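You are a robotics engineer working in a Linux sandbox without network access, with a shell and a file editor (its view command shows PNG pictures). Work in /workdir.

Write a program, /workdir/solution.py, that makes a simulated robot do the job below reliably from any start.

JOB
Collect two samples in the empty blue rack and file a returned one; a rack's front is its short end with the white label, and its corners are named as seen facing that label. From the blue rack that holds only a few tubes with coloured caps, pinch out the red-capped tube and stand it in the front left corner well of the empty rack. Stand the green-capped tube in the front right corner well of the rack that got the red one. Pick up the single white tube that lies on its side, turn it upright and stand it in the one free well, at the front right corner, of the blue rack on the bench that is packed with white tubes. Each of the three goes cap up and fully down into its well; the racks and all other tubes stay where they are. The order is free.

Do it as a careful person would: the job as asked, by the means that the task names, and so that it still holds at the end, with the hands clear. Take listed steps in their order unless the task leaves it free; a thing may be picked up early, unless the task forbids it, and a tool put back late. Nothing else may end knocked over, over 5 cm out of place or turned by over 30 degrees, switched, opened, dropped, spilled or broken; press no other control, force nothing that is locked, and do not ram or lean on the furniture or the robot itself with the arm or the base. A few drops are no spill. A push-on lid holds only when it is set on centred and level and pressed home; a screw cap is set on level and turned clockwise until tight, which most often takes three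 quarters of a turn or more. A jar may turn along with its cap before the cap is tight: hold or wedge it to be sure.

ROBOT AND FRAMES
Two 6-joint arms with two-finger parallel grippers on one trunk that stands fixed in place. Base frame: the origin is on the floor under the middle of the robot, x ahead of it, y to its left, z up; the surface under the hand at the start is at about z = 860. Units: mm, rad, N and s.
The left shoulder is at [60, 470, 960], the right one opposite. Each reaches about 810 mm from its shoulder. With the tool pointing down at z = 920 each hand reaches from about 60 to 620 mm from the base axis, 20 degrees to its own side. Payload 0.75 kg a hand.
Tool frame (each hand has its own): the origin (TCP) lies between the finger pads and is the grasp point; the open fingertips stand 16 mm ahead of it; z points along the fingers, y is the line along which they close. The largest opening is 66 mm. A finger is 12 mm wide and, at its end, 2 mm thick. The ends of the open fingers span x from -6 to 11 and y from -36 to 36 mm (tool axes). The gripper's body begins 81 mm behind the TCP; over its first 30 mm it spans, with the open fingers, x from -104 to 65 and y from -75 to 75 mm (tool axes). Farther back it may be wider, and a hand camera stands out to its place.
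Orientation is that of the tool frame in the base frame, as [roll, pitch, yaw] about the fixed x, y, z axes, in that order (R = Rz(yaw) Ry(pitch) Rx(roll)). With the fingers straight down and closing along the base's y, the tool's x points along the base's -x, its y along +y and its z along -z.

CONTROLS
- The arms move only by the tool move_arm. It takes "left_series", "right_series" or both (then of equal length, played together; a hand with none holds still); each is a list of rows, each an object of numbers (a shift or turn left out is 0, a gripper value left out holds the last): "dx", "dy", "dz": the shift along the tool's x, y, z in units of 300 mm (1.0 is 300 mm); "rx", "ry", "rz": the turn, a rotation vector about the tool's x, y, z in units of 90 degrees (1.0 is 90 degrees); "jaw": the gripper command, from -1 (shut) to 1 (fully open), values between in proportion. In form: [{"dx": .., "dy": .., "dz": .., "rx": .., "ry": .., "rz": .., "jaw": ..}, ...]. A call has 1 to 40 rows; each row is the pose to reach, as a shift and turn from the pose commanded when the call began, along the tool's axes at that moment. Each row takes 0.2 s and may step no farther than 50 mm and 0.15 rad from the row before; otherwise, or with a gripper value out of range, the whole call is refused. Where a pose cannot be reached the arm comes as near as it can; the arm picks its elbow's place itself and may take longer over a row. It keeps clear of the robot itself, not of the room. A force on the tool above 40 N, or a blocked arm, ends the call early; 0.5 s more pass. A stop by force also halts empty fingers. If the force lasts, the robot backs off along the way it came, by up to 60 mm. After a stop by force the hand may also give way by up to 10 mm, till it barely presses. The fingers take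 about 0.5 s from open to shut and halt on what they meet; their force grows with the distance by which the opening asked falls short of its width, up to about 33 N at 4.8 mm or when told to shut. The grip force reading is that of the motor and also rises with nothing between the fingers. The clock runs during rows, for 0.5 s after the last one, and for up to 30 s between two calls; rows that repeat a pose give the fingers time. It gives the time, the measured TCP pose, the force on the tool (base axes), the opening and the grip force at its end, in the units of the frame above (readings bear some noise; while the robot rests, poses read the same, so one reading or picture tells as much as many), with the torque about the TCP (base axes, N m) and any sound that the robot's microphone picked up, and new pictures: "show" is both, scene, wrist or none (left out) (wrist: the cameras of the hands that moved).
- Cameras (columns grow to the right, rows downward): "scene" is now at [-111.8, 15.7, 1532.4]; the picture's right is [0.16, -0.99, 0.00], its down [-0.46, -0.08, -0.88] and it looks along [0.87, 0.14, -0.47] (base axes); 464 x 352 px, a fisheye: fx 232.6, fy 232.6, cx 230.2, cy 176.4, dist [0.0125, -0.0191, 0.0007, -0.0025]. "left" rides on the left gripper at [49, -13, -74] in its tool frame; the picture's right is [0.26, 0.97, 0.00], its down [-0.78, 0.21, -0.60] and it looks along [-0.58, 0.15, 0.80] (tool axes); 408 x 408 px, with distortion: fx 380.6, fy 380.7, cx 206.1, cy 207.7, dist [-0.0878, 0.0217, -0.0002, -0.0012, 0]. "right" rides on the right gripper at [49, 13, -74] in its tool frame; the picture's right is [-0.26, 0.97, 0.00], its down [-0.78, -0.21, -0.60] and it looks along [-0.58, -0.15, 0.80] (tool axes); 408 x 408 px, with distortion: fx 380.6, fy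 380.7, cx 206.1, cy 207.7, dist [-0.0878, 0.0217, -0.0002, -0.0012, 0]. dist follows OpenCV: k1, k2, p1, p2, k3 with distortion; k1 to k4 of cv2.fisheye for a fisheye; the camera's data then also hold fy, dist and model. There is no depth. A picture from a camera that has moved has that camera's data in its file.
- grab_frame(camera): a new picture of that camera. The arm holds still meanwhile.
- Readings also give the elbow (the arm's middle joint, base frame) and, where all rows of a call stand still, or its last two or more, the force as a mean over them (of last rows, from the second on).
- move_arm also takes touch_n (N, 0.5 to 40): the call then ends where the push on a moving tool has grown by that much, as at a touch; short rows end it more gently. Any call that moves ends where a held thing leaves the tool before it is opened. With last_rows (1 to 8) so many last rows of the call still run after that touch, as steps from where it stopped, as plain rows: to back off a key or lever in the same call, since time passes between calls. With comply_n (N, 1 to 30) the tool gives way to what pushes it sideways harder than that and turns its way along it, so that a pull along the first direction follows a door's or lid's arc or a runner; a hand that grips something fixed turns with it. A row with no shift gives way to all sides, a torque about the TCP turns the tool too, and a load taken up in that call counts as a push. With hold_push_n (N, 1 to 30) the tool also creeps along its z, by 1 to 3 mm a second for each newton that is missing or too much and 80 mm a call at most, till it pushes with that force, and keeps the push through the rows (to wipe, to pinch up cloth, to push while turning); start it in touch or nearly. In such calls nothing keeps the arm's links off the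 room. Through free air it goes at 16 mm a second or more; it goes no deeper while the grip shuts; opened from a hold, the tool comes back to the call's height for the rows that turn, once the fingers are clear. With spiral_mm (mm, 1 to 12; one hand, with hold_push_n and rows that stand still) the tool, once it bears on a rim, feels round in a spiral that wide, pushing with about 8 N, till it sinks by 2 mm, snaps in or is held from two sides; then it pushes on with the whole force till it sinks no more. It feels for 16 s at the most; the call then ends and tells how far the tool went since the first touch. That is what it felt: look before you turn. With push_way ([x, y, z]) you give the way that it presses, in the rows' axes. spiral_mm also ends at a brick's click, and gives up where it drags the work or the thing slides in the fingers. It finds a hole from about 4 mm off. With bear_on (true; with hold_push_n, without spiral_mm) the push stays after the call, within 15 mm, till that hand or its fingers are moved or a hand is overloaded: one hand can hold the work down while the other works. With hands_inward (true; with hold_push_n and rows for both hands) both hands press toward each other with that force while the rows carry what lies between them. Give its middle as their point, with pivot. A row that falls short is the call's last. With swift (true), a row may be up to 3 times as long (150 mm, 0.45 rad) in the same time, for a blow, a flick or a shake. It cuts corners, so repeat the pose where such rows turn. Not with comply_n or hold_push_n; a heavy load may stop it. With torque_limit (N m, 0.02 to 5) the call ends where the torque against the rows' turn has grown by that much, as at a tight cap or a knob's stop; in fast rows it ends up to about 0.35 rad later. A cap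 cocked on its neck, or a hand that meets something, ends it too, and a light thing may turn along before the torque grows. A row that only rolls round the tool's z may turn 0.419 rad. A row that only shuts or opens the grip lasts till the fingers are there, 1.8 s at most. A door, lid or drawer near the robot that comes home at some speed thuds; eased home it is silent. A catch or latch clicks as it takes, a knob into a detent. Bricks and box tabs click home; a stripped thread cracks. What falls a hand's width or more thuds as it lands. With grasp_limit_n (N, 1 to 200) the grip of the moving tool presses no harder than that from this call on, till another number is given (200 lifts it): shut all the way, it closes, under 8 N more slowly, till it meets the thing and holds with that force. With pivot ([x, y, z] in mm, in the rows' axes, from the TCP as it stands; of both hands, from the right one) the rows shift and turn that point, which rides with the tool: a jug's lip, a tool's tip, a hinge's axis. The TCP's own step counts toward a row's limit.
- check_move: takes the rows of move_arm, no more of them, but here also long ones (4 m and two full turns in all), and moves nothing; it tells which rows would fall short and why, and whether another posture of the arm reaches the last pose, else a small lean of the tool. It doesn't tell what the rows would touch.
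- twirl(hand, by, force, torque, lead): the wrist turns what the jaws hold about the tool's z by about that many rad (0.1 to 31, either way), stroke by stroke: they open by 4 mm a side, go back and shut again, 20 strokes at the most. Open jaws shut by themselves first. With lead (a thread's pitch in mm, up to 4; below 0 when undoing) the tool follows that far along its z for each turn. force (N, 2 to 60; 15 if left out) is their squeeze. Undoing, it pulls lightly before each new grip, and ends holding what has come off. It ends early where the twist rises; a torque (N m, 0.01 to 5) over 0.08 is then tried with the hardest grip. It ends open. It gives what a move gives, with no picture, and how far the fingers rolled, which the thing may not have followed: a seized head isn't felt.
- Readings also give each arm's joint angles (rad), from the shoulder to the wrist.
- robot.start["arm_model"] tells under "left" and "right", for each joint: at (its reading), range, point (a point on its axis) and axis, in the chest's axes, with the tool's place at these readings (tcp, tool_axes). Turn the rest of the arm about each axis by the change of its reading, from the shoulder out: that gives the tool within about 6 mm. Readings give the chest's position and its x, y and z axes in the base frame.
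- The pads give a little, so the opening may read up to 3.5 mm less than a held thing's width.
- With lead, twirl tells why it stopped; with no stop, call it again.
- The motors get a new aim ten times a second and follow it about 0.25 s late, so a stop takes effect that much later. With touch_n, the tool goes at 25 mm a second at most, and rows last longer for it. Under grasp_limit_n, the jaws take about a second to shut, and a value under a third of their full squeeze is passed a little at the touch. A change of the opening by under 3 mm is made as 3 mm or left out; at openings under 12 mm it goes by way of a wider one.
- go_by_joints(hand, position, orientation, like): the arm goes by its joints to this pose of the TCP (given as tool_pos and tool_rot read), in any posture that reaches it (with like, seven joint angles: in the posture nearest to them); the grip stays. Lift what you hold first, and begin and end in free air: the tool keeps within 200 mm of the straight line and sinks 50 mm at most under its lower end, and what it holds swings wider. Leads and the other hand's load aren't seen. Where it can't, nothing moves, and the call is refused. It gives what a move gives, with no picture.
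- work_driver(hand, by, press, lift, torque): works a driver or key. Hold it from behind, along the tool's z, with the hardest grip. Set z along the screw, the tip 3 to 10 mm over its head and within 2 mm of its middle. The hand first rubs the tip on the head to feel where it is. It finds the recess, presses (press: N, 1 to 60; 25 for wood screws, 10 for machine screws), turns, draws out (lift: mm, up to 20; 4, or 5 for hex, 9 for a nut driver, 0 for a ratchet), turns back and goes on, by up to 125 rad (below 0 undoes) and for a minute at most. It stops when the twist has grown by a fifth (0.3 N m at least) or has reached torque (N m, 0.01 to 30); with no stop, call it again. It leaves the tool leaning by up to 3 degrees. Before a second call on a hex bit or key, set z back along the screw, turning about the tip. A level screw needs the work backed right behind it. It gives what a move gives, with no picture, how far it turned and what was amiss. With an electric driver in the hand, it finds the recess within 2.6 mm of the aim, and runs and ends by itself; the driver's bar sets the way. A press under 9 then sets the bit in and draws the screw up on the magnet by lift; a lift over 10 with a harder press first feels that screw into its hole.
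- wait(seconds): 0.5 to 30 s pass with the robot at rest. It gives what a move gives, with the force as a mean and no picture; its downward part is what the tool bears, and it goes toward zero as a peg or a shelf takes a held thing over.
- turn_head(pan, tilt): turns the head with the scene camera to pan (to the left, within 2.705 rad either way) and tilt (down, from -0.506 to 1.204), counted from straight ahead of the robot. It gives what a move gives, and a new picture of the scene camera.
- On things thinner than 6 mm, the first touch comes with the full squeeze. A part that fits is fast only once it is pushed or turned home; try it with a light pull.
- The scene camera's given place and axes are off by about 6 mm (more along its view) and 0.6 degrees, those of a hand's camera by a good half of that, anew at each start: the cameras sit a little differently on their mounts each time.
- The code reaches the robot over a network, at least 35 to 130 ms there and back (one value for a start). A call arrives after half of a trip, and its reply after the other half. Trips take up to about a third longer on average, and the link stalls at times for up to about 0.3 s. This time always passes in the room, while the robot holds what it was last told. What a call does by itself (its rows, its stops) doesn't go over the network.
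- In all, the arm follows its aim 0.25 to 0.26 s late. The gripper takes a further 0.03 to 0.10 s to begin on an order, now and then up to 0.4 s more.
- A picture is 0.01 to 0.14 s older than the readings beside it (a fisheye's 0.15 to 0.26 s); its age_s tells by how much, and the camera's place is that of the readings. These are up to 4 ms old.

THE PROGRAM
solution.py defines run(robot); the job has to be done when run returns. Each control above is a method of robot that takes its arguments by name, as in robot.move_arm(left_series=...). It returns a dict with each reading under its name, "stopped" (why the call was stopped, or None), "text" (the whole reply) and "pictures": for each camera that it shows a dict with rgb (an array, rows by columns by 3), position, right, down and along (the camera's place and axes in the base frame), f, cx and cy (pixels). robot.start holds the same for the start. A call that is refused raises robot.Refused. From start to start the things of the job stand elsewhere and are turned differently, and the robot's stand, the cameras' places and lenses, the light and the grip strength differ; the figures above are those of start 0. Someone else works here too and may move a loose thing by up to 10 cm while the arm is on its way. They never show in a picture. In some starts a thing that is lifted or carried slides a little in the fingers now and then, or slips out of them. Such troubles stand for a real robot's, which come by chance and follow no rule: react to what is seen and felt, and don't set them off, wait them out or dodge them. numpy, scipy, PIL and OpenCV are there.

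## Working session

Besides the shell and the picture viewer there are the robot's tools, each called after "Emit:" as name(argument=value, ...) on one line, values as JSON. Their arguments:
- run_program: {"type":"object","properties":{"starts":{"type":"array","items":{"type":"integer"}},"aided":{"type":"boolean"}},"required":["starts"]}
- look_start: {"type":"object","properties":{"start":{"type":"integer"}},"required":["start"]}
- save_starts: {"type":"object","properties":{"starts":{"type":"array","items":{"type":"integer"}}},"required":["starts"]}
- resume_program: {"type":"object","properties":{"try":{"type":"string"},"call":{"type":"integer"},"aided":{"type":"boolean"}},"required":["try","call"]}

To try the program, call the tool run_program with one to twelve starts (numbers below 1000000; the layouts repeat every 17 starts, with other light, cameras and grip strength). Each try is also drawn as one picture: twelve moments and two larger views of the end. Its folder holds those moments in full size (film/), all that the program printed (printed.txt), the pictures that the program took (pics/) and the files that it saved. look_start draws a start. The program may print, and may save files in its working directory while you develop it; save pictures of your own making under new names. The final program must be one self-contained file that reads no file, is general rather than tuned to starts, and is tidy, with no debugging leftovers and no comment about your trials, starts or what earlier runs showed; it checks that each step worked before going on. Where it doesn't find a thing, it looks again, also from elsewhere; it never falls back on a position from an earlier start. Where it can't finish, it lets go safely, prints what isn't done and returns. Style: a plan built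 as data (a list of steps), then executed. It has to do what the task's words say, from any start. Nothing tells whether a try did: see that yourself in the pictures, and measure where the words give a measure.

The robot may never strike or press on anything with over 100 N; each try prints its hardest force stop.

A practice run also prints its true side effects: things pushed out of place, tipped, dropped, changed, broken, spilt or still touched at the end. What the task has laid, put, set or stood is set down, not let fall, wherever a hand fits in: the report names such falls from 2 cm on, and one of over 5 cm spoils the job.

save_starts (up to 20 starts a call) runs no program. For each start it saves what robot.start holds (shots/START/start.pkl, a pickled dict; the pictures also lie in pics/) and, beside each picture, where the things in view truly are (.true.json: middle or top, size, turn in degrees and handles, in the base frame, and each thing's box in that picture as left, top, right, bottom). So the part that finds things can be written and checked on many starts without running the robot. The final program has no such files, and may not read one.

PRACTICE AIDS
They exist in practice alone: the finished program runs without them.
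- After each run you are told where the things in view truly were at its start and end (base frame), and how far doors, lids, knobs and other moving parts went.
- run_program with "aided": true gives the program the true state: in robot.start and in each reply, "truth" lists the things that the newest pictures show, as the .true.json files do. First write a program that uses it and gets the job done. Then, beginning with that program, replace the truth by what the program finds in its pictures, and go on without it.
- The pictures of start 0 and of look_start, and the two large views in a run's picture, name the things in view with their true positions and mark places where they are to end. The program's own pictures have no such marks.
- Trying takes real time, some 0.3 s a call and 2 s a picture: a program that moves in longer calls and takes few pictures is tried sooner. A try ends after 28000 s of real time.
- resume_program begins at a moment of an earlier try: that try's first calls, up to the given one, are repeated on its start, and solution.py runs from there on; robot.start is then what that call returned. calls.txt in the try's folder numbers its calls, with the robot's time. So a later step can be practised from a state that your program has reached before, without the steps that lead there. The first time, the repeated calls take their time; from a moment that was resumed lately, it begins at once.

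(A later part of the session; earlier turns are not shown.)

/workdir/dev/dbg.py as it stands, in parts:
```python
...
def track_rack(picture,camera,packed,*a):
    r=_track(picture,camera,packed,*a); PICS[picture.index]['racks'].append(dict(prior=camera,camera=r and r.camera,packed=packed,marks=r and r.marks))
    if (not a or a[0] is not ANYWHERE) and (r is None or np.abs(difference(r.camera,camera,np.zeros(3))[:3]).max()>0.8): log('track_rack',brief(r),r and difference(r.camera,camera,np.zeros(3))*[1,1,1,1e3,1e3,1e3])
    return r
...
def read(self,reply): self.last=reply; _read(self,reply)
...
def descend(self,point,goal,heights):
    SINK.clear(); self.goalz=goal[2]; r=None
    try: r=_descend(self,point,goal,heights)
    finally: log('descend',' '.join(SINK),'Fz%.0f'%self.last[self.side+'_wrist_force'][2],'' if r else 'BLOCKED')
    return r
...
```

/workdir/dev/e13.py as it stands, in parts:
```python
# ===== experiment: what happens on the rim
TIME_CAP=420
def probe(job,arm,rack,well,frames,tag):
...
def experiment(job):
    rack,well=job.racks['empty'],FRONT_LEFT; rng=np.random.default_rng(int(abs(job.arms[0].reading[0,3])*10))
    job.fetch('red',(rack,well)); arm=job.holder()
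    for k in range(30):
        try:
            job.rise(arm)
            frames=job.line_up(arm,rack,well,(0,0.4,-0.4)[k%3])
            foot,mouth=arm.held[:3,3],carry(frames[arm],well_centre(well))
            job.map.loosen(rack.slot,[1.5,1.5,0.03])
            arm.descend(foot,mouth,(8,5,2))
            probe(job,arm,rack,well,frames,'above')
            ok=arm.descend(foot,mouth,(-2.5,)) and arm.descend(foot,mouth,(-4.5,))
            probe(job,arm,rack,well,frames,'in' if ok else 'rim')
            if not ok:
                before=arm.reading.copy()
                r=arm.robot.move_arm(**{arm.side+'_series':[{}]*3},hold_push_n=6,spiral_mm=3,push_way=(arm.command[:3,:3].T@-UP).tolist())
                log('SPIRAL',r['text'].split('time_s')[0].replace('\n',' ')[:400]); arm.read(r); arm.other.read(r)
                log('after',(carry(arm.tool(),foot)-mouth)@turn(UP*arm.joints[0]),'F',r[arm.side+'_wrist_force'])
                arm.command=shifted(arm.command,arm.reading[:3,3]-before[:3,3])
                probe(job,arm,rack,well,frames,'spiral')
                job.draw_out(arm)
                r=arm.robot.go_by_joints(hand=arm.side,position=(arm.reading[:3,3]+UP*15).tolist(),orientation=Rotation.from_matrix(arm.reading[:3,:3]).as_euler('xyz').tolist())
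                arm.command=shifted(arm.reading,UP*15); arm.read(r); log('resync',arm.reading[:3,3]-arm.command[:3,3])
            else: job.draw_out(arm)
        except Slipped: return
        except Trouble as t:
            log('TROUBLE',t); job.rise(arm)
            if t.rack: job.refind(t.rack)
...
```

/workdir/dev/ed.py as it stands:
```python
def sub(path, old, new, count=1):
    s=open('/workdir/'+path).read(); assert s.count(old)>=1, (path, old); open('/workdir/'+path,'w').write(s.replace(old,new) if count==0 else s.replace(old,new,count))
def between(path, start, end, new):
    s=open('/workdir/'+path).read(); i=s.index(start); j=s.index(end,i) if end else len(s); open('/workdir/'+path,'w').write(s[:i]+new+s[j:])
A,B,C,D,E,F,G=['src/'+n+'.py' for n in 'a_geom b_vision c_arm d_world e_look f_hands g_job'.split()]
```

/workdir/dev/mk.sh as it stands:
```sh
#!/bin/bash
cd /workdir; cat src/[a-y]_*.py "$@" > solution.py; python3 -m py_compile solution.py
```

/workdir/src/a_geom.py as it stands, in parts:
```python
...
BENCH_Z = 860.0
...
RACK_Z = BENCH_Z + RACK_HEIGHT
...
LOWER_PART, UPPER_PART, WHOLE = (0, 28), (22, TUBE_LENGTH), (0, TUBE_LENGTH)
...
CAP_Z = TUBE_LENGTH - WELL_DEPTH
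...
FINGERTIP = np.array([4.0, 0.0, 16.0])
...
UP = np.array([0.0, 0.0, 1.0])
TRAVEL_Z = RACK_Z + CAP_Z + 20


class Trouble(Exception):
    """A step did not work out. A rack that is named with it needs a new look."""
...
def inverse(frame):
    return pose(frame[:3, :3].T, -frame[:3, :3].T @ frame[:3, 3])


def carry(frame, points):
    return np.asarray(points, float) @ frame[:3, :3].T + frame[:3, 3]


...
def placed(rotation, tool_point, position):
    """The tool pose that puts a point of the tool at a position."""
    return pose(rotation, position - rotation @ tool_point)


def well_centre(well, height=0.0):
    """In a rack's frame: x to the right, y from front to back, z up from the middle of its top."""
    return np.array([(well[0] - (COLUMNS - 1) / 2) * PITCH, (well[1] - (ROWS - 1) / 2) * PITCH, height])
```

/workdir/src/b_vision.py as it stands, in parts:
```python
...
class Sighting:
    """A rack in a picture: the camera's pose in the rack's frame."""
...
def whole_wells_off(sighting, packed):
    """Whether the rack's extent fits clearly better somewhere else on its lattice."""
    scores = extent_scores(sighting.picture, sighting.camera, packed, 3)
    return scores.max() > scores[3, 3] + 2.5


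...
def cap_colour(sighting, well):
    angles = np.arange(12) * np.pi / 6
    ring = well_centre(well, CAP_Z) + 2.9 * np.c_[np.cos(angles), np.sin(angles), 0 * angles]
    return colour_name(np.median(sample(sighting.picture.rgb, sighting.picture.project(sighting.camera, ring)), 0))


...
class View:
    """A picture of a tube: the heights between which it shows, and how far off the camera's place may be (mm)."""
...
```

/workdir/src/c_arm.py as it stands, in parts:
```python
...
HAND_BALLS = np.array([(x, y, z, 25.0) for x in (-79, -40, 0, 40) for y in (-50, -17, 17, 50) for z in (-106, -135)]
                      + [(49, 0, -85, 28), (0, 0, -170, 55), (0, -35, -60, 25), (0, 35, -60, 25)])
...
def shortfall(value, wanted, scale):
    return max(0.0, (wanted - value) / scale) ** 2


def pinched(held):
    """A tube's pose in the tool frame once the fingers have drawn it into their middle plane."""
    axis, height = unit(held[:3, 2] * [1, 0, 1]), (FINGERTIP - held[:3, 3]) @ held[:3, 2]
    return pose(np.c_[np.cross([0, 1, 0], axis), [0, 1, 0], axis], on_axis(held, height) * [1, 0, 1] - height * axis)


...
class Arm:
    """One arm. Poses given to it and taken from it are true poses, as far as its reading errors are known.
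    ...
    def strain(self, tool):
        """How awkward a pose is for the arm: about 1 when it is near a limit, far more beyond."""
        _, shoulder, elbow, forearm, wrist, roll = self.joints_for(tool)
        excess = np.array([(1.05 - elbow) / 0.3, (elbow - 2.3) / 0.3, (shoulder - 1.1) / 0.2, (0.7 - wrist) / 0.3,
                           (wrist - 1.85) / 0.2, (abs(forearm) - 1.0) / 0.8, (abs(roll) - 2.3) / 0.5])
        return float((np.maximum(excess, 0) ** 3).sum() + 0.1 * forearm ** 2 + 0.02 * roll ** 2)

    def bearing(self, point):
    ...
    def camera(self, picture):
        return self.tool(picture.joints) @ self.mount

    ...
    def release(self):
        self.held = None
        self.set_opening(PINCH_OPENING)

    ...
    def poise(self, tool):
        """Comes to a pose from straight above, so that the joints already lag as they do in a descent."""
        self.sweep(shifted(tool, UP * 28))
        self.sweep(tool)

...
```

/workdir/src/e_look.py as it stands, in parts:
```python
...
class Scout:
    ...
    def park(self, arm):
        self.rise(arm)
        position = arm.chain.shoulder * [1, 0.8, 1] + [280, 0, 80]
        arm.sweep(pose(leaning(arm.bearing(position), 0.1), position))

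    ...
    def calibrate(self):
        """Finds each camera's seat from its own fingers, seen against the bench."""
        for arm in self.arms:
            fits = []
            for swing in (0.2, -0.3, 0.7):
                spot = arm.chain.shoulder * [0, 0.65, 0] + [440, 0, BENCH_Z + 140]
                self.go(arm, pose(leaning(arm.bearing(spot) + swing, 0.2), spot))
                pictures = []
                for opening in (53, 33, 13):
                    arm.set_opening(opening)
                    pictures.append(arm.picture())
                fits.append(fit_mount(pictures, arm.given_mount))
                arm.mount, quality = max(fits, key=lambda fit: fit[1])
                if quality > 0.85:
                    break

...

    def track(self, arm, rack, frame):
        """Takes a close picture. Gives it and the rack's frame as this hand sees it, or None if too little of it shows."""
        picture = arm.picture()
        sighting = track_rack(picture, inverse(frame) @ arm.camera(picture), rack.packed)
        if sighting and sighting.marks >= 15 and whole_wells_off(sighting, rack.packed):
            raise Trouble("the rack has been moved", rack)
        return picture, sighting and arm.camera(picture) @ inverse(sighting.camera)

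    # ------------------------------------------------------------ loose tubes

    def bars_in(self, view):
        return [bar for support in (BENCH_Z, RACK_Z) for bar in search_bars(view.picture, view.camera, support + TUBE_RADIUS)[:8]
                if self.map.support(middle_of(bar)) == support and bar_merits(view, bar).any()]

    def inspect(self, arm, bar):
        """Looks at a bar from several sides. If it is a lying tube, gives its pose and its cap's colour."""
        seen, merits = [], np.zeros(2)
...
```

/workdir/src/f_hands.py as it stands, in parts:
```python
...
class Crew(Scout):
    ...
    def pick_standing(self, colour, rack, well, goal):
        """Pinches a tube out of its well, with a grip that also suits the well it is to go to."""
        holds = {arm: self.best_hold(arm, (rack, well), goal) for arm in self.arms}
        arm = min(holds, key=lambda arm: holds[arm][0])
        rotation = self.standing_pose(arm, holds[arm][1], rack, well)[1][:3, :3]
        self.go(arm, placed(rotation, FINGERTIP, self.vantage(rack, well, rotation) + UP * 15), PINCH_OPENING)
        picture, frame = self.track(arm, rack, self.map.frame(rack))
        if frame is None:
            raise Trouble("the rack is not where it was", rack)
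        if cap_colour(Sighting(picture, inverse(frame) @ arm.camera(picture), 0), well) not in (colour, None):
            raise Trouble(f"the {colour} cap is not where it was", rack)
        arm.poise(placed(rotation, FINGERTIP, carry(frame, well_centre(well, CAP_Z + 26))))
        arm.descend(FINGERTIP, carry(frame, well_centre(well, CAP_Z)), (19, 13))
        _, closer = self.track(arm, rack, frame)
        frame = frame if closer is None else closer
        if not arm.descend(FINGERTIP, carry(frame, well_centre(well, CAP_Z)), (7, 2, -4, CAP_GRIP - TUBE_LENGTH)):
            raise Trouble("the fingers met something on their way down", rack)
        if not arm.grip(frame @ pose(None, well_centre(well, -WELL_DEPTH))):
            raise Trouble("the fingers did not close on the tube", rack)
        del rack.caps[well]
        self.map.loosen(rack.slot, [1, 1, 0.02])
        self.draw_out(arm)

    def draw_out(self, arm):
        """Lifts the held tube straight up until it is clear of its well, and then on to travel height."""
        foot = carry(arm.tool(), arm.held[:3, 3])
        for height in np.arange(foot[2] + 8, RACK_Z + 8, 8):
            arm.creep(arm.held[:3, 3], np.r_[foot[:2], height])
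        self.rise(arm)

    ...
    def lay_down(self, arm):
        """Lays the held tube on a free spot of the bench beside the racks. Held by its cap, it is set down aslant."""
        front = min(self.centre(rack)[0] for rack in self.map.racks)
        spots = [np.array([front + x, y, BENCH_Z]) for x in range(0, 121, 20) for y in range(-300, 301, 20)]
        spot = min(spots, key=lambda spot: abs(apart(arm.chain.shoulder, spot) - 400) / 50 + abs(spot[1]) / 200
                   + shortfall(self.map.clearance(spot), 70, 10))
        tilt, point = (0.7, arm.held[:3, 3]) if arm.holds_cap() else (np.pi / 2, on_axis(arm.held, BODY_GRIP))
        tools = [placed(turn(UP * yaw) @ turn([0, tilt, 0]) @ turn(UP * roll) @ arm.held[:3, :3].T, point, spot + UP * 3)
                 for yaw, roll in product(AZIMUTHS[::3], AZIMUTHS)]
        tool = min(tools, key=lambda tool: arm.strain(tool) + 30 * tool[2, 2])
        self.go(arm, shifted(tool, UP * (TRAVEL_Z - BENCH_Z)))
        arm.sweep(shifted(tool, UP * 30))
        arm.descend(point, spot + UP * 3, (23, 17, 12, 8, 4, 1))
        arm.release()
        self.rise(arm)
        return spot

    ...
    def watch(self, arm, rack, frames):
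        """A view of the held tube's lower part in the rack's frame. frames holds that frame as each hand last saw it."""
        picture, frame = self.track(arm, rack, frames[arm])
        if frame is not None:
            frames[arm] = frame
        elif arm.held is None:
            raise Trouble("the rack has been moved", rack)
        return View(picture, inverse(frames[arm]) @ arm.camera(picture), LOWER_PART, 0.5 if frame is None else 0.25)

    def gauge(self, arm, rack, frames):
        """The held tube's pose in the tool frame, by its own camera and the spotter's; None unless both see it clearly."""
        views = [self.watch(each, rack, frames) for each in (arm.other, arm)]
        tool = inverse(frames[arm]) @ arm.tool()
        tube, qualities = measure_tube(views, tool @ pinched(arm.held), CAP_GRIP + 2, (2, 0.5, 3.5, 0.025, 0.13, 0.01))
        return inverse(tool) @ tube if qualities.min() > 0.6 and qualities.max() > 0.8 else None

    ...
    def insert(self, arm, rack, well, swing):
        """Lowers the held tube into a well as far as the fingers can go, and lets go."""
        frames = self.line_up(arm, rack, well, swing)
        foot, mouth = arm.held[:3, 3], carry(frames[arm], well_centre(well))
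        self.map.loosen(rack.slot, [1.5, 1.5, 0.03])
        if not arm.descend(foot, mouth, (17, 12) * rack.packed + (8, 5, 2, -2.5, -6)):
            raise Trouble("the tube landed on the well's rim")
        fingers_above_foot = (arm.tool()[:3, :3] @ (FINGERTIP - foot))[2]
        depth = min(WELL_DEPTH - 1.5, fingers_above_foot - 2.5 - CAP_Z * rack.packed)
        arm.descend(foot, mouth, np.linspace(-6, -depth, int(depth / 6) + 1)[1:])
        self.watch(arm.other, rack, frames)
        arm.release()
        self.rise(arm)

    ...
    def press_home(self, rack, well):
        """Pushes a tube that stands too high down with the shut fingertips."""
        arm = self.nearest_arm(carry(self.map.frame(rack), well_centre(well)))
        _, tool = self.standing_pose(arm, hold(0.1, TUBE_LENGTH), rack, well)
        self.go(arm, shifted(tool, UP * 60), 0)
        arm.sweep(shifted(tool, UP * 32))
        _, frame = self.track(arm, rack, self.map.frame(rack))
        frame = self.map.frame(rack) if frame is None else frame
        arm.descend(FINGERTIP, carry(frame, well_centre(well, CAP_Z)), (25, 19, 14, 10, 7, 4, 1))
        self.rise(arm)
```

View /workdir/dev/m.png

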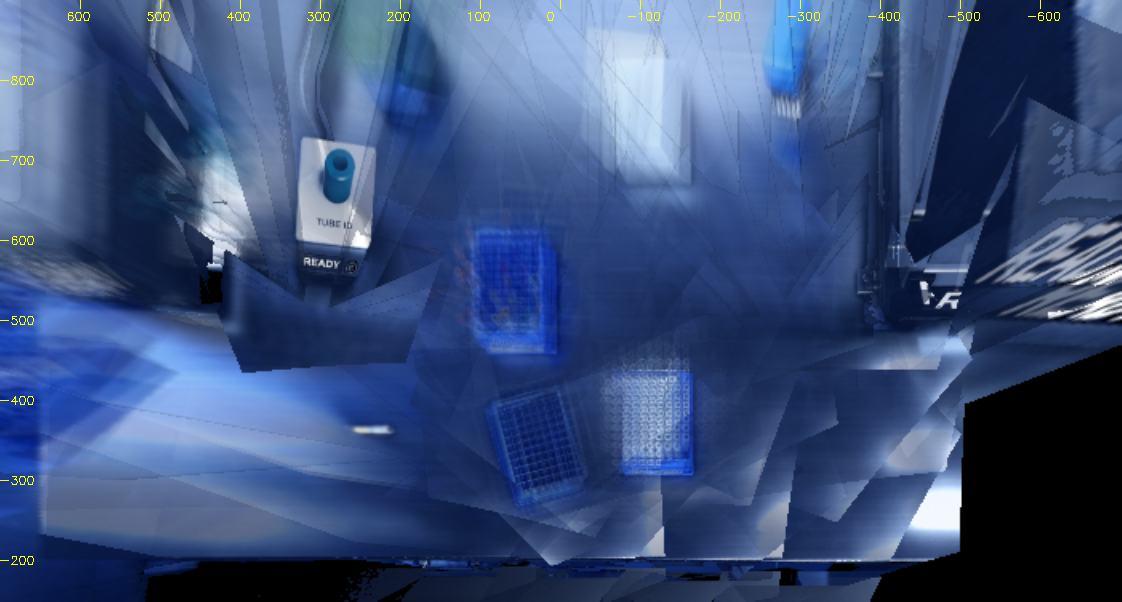

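```bash
cd /workdir
cat > dev/x1.py <<'E'
exec(open('/workdir/dev/ed.py').read())
sub(A,'TRAVEL_Z = RACK_Z + CAP_Z + 20\n','TRAVEL_Z = RACK_Z + CAP_Z + 20\nINSTRUMENTS_X, INSTRUMENTS_Y = 480.0, (-370.0, 310.0)\n')
sub(C,'''def pinched(held):''','''def intrusion(tool):
    """How far the hand reaches into the far corners of the bench, where the instruments stand."""
    (x, y, _), radii = carry(tool, HAND_BALLS[:, :3]).T, HAND_BALLS[:, 3]
    return (np.minimum(x - INSTRUMENTS_X, np.maximum(INSTRUMENTS_Y[0] - y, y - INSTRUMENTS_Y[1])) + radii).max()


def pinched(held):''')
sub(C,'''        return float((np.maximum(excess, 0) ** 3).sum() + 0.1 * forearm ** 2 + 0.02 * roll ** 2)''','''        return float((np.maximum(excess, 0) ** 3).sum() + 0.1 * forearm ** 2 + 0.02 * roll ** 2
                     + shortfall(-intrusion(tool), 0, 6))''')
sub(E,'[280, 0, 80]','[230, 0, 80]')
sub(E,'''            for swing in (0.2, -0.3, 0.7):
                spot = arm.chain.shoulder * [0, 0.65, 0] + [440, 0, BENCH_Z + 140]''','''            for ahead, swing in ((440, 0.2), (380, -0.3), (380, 0.7)):
                spot = arm.chain.shoulder * [0, 0.65, 0] + [ahead, 0, BENCH_Z + 140]''')
between(E,'    def track(','    # ------------------------------------------------------------ loose tubes','''    def track(self, arm, rack, frame):
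        """Looks at a rack that is within a few millimetres of this frame. Gives the sighting and the rack's frame as
        this hand sees it. If too little of the rack shows, the sighting has no marks and the frame stays."""
        picture = arm.picture()
        expected = inverse(frame) @ arm.camera(picture)
        sighting = track_rack(picture, expected, rack.packed) or Sighting(picture, expected, 0)
        return sighting, arm.camera(picture) @ inverse(sighting.camera)

''')
between(F,'''        picture, frame = self.track(arm, rack, self.map.frame(rack))
        if frame is None:''','''        if not arm.descend(FINGERTIP, carry(frame, well_centre(well, CAP_Z)), (7,''','''        far, frame = self.track(arm, rack, self.map.frame(rack))
        if not far.marks:
            raise Trouble("the rack is not where it was", rack)
        arm.poise(placed(rotation, FINGERTIP, carry(frame, well_centre(well, CAP_Z + 26))))
        arm.descend(FINGERTIP, carry(frame, well_centre(well, CAP_Z)), (19, 13))
        near, frame = self.track(arm, rack, frame)
        names = [cap_colour(sighting, well) for sighting in (far, near)]
        if colour not in names and (any(names) or whole_wells_off(far, rack.packed)):
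            raise Trouble(f"the {colour} cap is not where it was", rack)
''')
between(F,'        picture, frame = self.track(arm, rack, frames[arm])','    def gauge(','''        sighting, frames[arm] = self.track(arm, rack, frames[arm])
        if arm.held is None and (sighting.marks < 20 or whole_wells_off(sighting, rack.packed)):
            raise Trouble("the rack has been moved", rack)
        return View(sighting.picture, sighting.camera, LOWER_PART, 0.25 if sighting.marks else 0.5)

''')
sub(F,'''        _, frame = self.track(arm, rack, self.map.frame(rack))
        frame = self.map.frame(rack) if frame is None else frame
''','''        _, frame = self.track(arm, rack, self.map.frame(rack))
''')
sub(F,'''        self.watch(arm.other, rack, frames)
        arm.release()''','''        arm.release()''')
sub(F,'''        fingers_above_foot =''','''        self.watch(arm.other, rack, frames)
        fingers_above_foot =''')
P='dev/e13.py'
between(P,"            if not ok:","        except Slipped","            job.draw_out(arm)\n")
sub(P,"            probe(job,arm,rack,well,frames,'above')\n","")
sub(P,"ok=arm.descend(foot,mouth,(-2.5,)) and arm.descend(foot,mouth,(-4.5,))","ok=arm.descend(foot,mouth,(-2.5,-6))")
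sub(P,"TIME_CAP=420","TIME_CAP=330")
E
python3 dev/x1.py; dev/mk.sh dev/dbg.py dev/e13.py
```

```text
(no output)
```

Emit:
run_program(starts=[2,4,6], aided=true)

```text
start 2: the program ran to its end; ended at 331 s after 249 calls; force stops 0; side effects: vial red is still touched; vial red/cap is still touched; picture: runs/026_start2/film.png
truly, at the start (base frame, mm): empty rack well a1 top [396.0, 6.0, 862.0], turned 113.0 degrees; green capped tube middle [470.0, -31.0, 881.0], turned -90.0 degrees; empty rack well h1 top [371.0, 63.0, 862.0], turned 113.0 degrees; stray tube middle [360.0, 179.0, 864.0], turned -90.0 degrees; full rack well h1 top [320.0, -201.0, 862.0], turned -90.0 degrees; sample tube middle [321.0, -139.0, 883.0], turned 135.0 degrees; sample tube middle [321.0, -148.0, 883.0], turned 90.0 degrees; sample tube middle [330.0, -138.0, 883.0], turned 180.0 degrees; sample tube middle [320.0, -157.0, 883.0], turned 0.0 degrees; sample tube middle [329.0, -148.0, 883.0], turned 45.0 degrees; sample tube middle [338.0, -138.0, 883.0], turned -90.0 degrees; sample tube middle [321.0, -166.0, 883.0], turned 135.0 degrees; sample tube middle [329.0, -157.0, 883.0], turned 45.0 degrees; sample tube middle [338.0, -147.0, 883.0], turned -45.0 degrees; sample tube middle [330.0, -166.0, 883.0], turned 135.0 degrees; sample tube middle [320.0, -175.0, 883.0], turned 0.0 degrees
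truly, at the end (base frame, mm): red capped tube middle [338.0, 56.0, 940.0], turned -145.0 degrees; empty rack well a1 top [390.0, 18.0, 862.0], turned 119.0 degrees; green capped tube middle [471.0, -33.0, 881.0], turned -89.0 degrees; empty rack well h1 top [359.0, 73.0, 862.0], turned 119.0 degrees; stray tube middle [360.0, 179.0, 864.0], turned -90.0 degrees; tube cap middle [338.0, 56.0, 961.0], turned -145.0 degrees; empty tube rack middle [331.0, 22.0, 872.0], turned 119.0 degrees; tube cap middle [471.0, -6.0, 902.0], turned -89.0 degrees; yellow capped tube middle [471.0, -6.0, 881.0], turned -89.0 degrees; tube cap middle [471.0, -33.0, 902.0], turned -89.0 degrees; tube cap middle [516.0, 30.0, 902.0], turned -89.0 degrees; orange capped tube middle [516.0, 30.0, 881.0], turned -89.0 degrees; order rack middle [521.0, -1.0, 872.0], turned -89.0 degrees; spent tube middle [516.0, -33.0, 883.0], turned -89.0 degrees; sample tube middle [375.0, -139.0, 883.0], turned 135.0 degrees; sample tube middle [383.0, -139.0, 883.0], turned 0.0 degrees
truly, parts that move: scan key slides from 0 (shut) to 2 (open) mm: -0 at the start, -0 to -0 on the way, -0 at the end; clear key slides from 0 (shut) to 2 (open) mm: -0 at the start, -0 to -0 on the way, -0 at the end; scanner hood turns from 0 (shut) to 100 (open) degrees: -0 at the start, -0 to -0 on the way, -0 at the end; covers drawer slides from 0 (shut) to 380 (open) mm: 0 at the start, 0 to 0 on the way, 0 at the end; picker guard slides from 0 (shut) to 300 (open) mm: 0 at the start, 0 to 0 on the way, 0 at the end
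TIME CAP

start 4: the program ran to its end; ended at 331 s after 228 calls; force stops 0; side effects: vial red is still touched; vial red/cap is still touched; picture: runs/026_start4/film.png
truly, at the start (base frame, mm): red capped tube middle [470.0, -19.0, 881.0], turned -90.0 degrees; empty rack well a1 top [396.0, -63.0, 862.0], turned 114.0 degrees; empty rack well h1 top [371.0, -5.0, 862.0], turned 114.0 degrees; stray tube middle [360.0, 129.0, 864.0], turned -90.0 degrees; full rack well h1 top [320.0, -252.0, 862.0], turned -90.0 degrees; sample tube middle [365.0, -207.0, 883.0], turned -135.0 degrees; sample tube middle [374.0, -207.0, 883.0], turned 180.0 degrees; sample tube middle [365.0, -216.0, 883.0], turned 90.0 degrees; sample tube middle [374.0, -216.0, 883.0], turned -135.0 degrees; sample tube middle [365.0, -198.0, 883.0], turned -90.0 degrees; sample tube middle [356.0, -207.0, 883.0], turned -45.0 degrees; sample tube middle [374.0, -198.0, 883.0], turned -45.0 degrees; sample tube middle [356.0, -216.0, 883.0], turned -135.0 degrees; sample tube middle [356.0, -198.0, 883.0], turned -90.0 degrees; sample tube middle [383.0, -207.0, 883.0], turned 180.0 degrees; sample tube middle [365.0, -225.0, 883.0], turned -45.0 degrees
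truly, at the end (base frame, mm): red capped tube middle [404.0, -83.0, 941.0], turned -13.0 degrees; empty rack well a1 top [392.0, -66.0, 862.0], turned 112.0 degrees; empty rack well h1 top [369.0, -8.0, 862.0], turned 112.0 degrees; full rack well h1 top [320.0, -252.0, 862.0], turned -90.0 degrees; tube cap middle [403.0, -83.0, 962.0], turned -13.0 degrees; yellow capped tube middle [471.0, -53.0, 881.0], turned -91.0 degrees; empty tube rack middle [335.0, -56.0, 872.0], turned 112.0 degrees; sample tube middle [365.0, -189.0, 883.0], turned 90.0 degrees; spent tube middle [516.0, -81.0, 883.0], turned -91.0 degrees; sample tube middle [356.0, -189.0, 883.0], turned 45.0 degrees; sample tube middle [347.0, -189.0, 883.0], turned 180.0 degrees; sample tube middle [356.0, -198.0, 883.0], turned -90.0 degrees; sample tube middle [338.0, -189.0, 883.0], turned -90.0 degrees; sample tube middle [347.0, -198.0, 883.0], turned -90.0 degrees; sample tube middle [329.0, -189.0, 883.0], turned 180.0 degrees; sample tube middle [338.0, -198.0, 883.0], turned -45.0 degrees
truly, parts that move: scan key slides from 0 (shut) to 2 (open) mm: -0 at the start, -0 to -0 on the way, -0 at the end; scanner hood turns from 0 (shut) to 100 (open) degrees: -0 at the start, -0 to -0 on the way, -0 at the end; clear key slides from 0 (shut) to 2 (open) mm: -0 at the start, -0 to -0 on the way, -0 at the end; covers drawer slides from 0 (shut) to 380 (open) mm: 0 at the start, 0 to 0 on the way, 0 at the end
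TIME CAP

start 6: the program ran to its end; ended at 331 s after 241 calls; force stops 0; side effects: vial red is still touched; vial red/cap is still touched; vial red/cap does not stay where it was left; vial red does not stay where it was left; picture: runs/026_start6/film.png
truly, at the start (base frame, mm): red capped tube middle [470.0, 82.0, 881.0], turned -90.0 degrees; empty rack well a1 top [390.0, 15.0, 862.0], turned 108.0 degrees; green capped tube middle [470.0, 19.0, 881.0], turned -90.0 degrees; empty rack well h1 top [371.0, 75.0, 862.0], turned 108.0 degrees; stray tube middle [360.0, 229.0, 864.0], turned -90.0 degrees; full rack well h1 top [320.0, -151.0, 862.0], turned -90.0 degrees; sample tube middle [330.0, -134.0, 883.0], turned 135.0 degrees; sample tube middle [339.0, -133.0, 883.0], turned 180.0 degrees; sample tube middle [330.0, -125.0, 883.0], turned 135.0 degrees; sample tube middle [338.0, -124.0, 883.0], turned -90.0 degrees; sample tube middle [330.0, -142.0, 883.0], turned 180.0 degrees; sample tube middle [321.0, -133.0, 883.0], turned 180.0 degrees; sample tube middle [338.0, -142.0, 883.0], turned -45.0 degrees; sample tube middle [320.0, -125.0, 883.0], turned 0.0 degrees; sample tube middle [348.0, -133.0, 883.0], turned -90.0 degrees; sample tube middle [320.0, -143.0, 883.0], turned 0.0 degrees
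truly, at the end (base frame, mm): red capped tube middle [379.0, 23.0, 915.0], turned -137.0 degrees; empty rack well a1 top [379.0, 23.0, 862.0], turned 110.0 degrees; green capped tube middle [471.0, 18.0, 881.0], turned -90.0 degrees; empty rack well h1 top [358.0, 83.0, 862.0], turned 110.0 degrees; tube cap middle [380.0, 24.0, 936.0], turned -137.0 degrees; empty tube rack middle [322.0, 36.0, 872.0], turned 110.0 degrees; tube cap middle [471.0, 18.0, 902.0], turned -90.0 degrees; tube cap middle [471.0, 45.0, 902.0], turned -90.0 degrees; yellow capped tube middle [471.0, 45.0, 881.0], turned -90.0 degrees; sample tube middle [321.0, -89.0, 883.0], turned 135.0 degrees; sample tube middle [383.0, -89.0, 883.0], turned 0.0 degrees; sample tube middle [375.0, -89.0, 883.0], turned 135.0 degrees; sample tube middle [393.0, -88.0, 883.0], turned -135.0 degrees; sample tube middle [366.0, -89.0, 883.0], turned 90.0 degrees; sample tube middle [321.0, -98.0, 883.0], turned 90.0 degrees; sample tube middle [401.0, -88.0, 883.0], turned -90.0 degrees
truly, parts that move: clear key slides from 0 (shut) to 2 (open) mm: -0 at the start, -0 to -0 on the way, -0 at the end; scanner hood turns from 0 (shut) to 100 (open) degrees: -0 at the start, -0 to -0 on the way, -0 at the end; covers drawer slides from 0 (shut) to 380 (open) mm: 0 at the start, 0 to 0 on the way, 0 at the end; picker guard slides from 0 (shut) to 300 (open) mm: 0 at the start, 0 to 0 on the way, 0 at the end
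TIME CAP
```

```bash
cd /workdir; for s in 2 4 6; do echo == $s; grep -h 'PROBE\|descend 8:\|descend -2\|TROUBLE\|surprise' runs/026_start$s/log.txt | sed 's/  */ /g; s/(pic[0-9]*,pic[0-9]*)//; s/^ *[0-9.]* #[0-9]* //; s/descend //; s/8:[^ ]* 5:[^ ]* //; s/Fz[0-9]*//; s/ q \[[^]]*\]//; s/PROBE//; s/yaw.*//' | tr '\n' ' ' | sed 's/ 2:/\n2:/g; s/  */ /g' | cut -c1-220; echo; done
```

```text
== 2
2:-0.6,-0.3,0.4 -2:0.8,0.1,0.3 -6:0.1,-0.1,-0.3 in seen [-0.3 -0.2 -2.4] axis [ 1.3 -1.1 100. ] held [ 0. 0.3 -7. ] true [ 0. 0. -7.] 
2:0.5,0.0,-0.3 -2:0.5,-0.1,0.6 -6:-0.2,-0.2,-0.6 in seen [-0.2 -0.1 -2.7] axis [ 0.4 -0.6 100. ] held [-0.1 0. -7.2] true [ 0. 0. -7.] TROUBLE the tube has slid in the fingers
2:-0.6,-0.5,0.6 -2:0.0,-0.0,-0.2 -6:-0.4,-0.1,0.1 in seen [-0.2 0.2 -2.6] axis [ -0.4 -1.6 100. ] held [-0.3 0.1 -6.6] true [ 0. 0. -6.] 
2:0.0,0.2,1.1 -2:-0.2,0.1,-0.8 -6:-0.2,-0.1,0.6 in seen [ 0. -0.1 -2.5] axis [ -0.6 -0.6 100. ] held [-0.3 0.1 -5.9] true [-0.7 0.7 -6. ] 
2:0.2,-0.2,0.3 -2:-0.2,-0.3,1.0 -6:-0.3,-0.1,-1.8 in seen [-0. 0.7 -3.2] axis [ 0.2 -3.3 99.9] held [-0.3 0.1 -7.7] true [ 0. 0. -8.] 
2:-0.1,0.4,-0.6 -2:0.1,0.1,0.0 -6:0.7,0.0,0.0 in seen [ 0.1 -0.5 -3.2] axis [ 0.2 -0.5 100. ] held [ 0.2 0.1 -6.8] true [ 0. -1.4 -7. ] 
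2:0.4,0.7,-0.4 -2:-0.6,0.4,-0.0 -6:-0.2,0.4,0.0 in seen [ 0.5 0.2 -2.9] axis [ -0.7 -0.5 100. ] held [ 0.3 0.1 -6.6] true [ 0. 0. -7.] 

== 4
2:-0.3,0.3,-0.3 -2:0.1,0.5,0.6 -6:-0.1,0.2,-0.1 in seen [-0.2 -0.3 -4.7] axis [ -0.2 2.3 100. ] held [-0.7 0.1 -7.9] true [ 0. 0. -8.] 
2:-0.2,0.5,-0.1 -2:0.5,0.2,-0.6 -6:1.1,0.2,-0.4 in seen [-1. -3.2 -5.4] axis [ 0.7 8.2 99.7] held [-0.2 -0.5 -7. ] true [ 0.6 0.8 -7. ] 
2:0.0,-0.0,-0.4 -2:-0.2,-0.0,-0.7 -6:0.0,0.0,-0.1 in seen [-0.7 -0.8 -3.6] axis [ -0. 2.1 100. ] held [-0.2 -0.6 -6.8] true [ 0. 0. -7.] 
2:-0.4,0.3,-0.1 -2:0.2,0.8,0.4 -6:0.0,0.4,0.0 in seen [-0.4 0.5 -2. ] axis [-0.8 3.4 99.9] held [-0.3 1.2 -6.5] true [ 0. 0. -7.] TROUBLE the tube has slid in the fingers
2:-0.0,0.5,-1.0 -2:-0.1,0.7,2.5 -2:0.6,0.9,2.4 BLOCKED rim seen [ 0.7 0.7 -0. ] axis [ -2.4 0.5 100. ] held [ 0.7 0.7 -0. ] true [0.6 0.8 0. ] 
2:0.0,0.5,0.1 -2:-0.2,0.7,-0.8 -6:0.1,0.4,-0.1 in seen [-1.3 -1.7 -4.1] axis [ 5.5 11.1 99.2] held [-0.5 0.2 -6.7] true [-0.1 1.4 -6. ] 

== 6
2:0.6,0.2,0.4 -2:0.4,0.2,-0.2 -6:-0.2,0.5,0.2 in seen [-0. 0. -2.4] axis [ -0.8 1.4 100. ] held [ 0.2 0.2 -6.9] true [-0.6 -0.8 -7. ] 
2:0.6,0.2,-0.3 -2:0.4,0.2,0.7 -6:0.5,0.0,-0.1 in seen [ 0. 0.3 -2.6] axis [ 2.5 -1.7 100. ] held [ 0.2 0.1 -6.9] true [ 0. 0. -7.] 
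2:-0.2,-0.1,-0.4 -2:0.5,0.2,0.1 -6:0.2,0.1,-0.2 in seen [-0.1 0.1 -2.3] axis [ -1.4 0.8 100. ] held [ 0.3 -0. -7. ] true [ 0. 0. -6.] 
2:0.2,0.2,0.4 -2:0.0,0.3,-0.3 -6:0.6,0.1,-0.8 in seen [ 0.2 -0.1 -5.3] axis [ -0.5 -0.4 100. ] held [ 0.1 -0.1 -8.5] true [ 0. 0. -9.] 
2:0.5,0.4,0.5 -2:-0.3,0.4,0.1 -6:0.3,0.2,0.2 in seen [ 0. 0.1 -2.4] axis [ 0.3 0. 100. ] held [ 0. 0.1 -6.7] true [ 0. 0. -7.] 
2:0.4,0.2,0.8 -2:-0.0,0.5,0.3 -6:0.3,0.3,-0.1 in seen [-0. 0.3 -4.3] axis [ 0. -0.8 100. ] held [-0.1 0.1 -7.7] true [-0.6 -0.8 -7. ] 
2:-0.1,0.4,-0.6 -2:0.5,0.2,0.5 -6:0.0,-0.0,-0.3 in seen [ 0.2 -0.2 -4.5] axis [ -0.6 1.3 100. ] held [-0. -0. -8.1] true [ 0. 0. -8.] 
```

```bash
cd /workdir; rm -rf dev/src_026; cp -r src dev/src_026; dev/mk.sh dev/dbg.py
```

```text
(no output)
```

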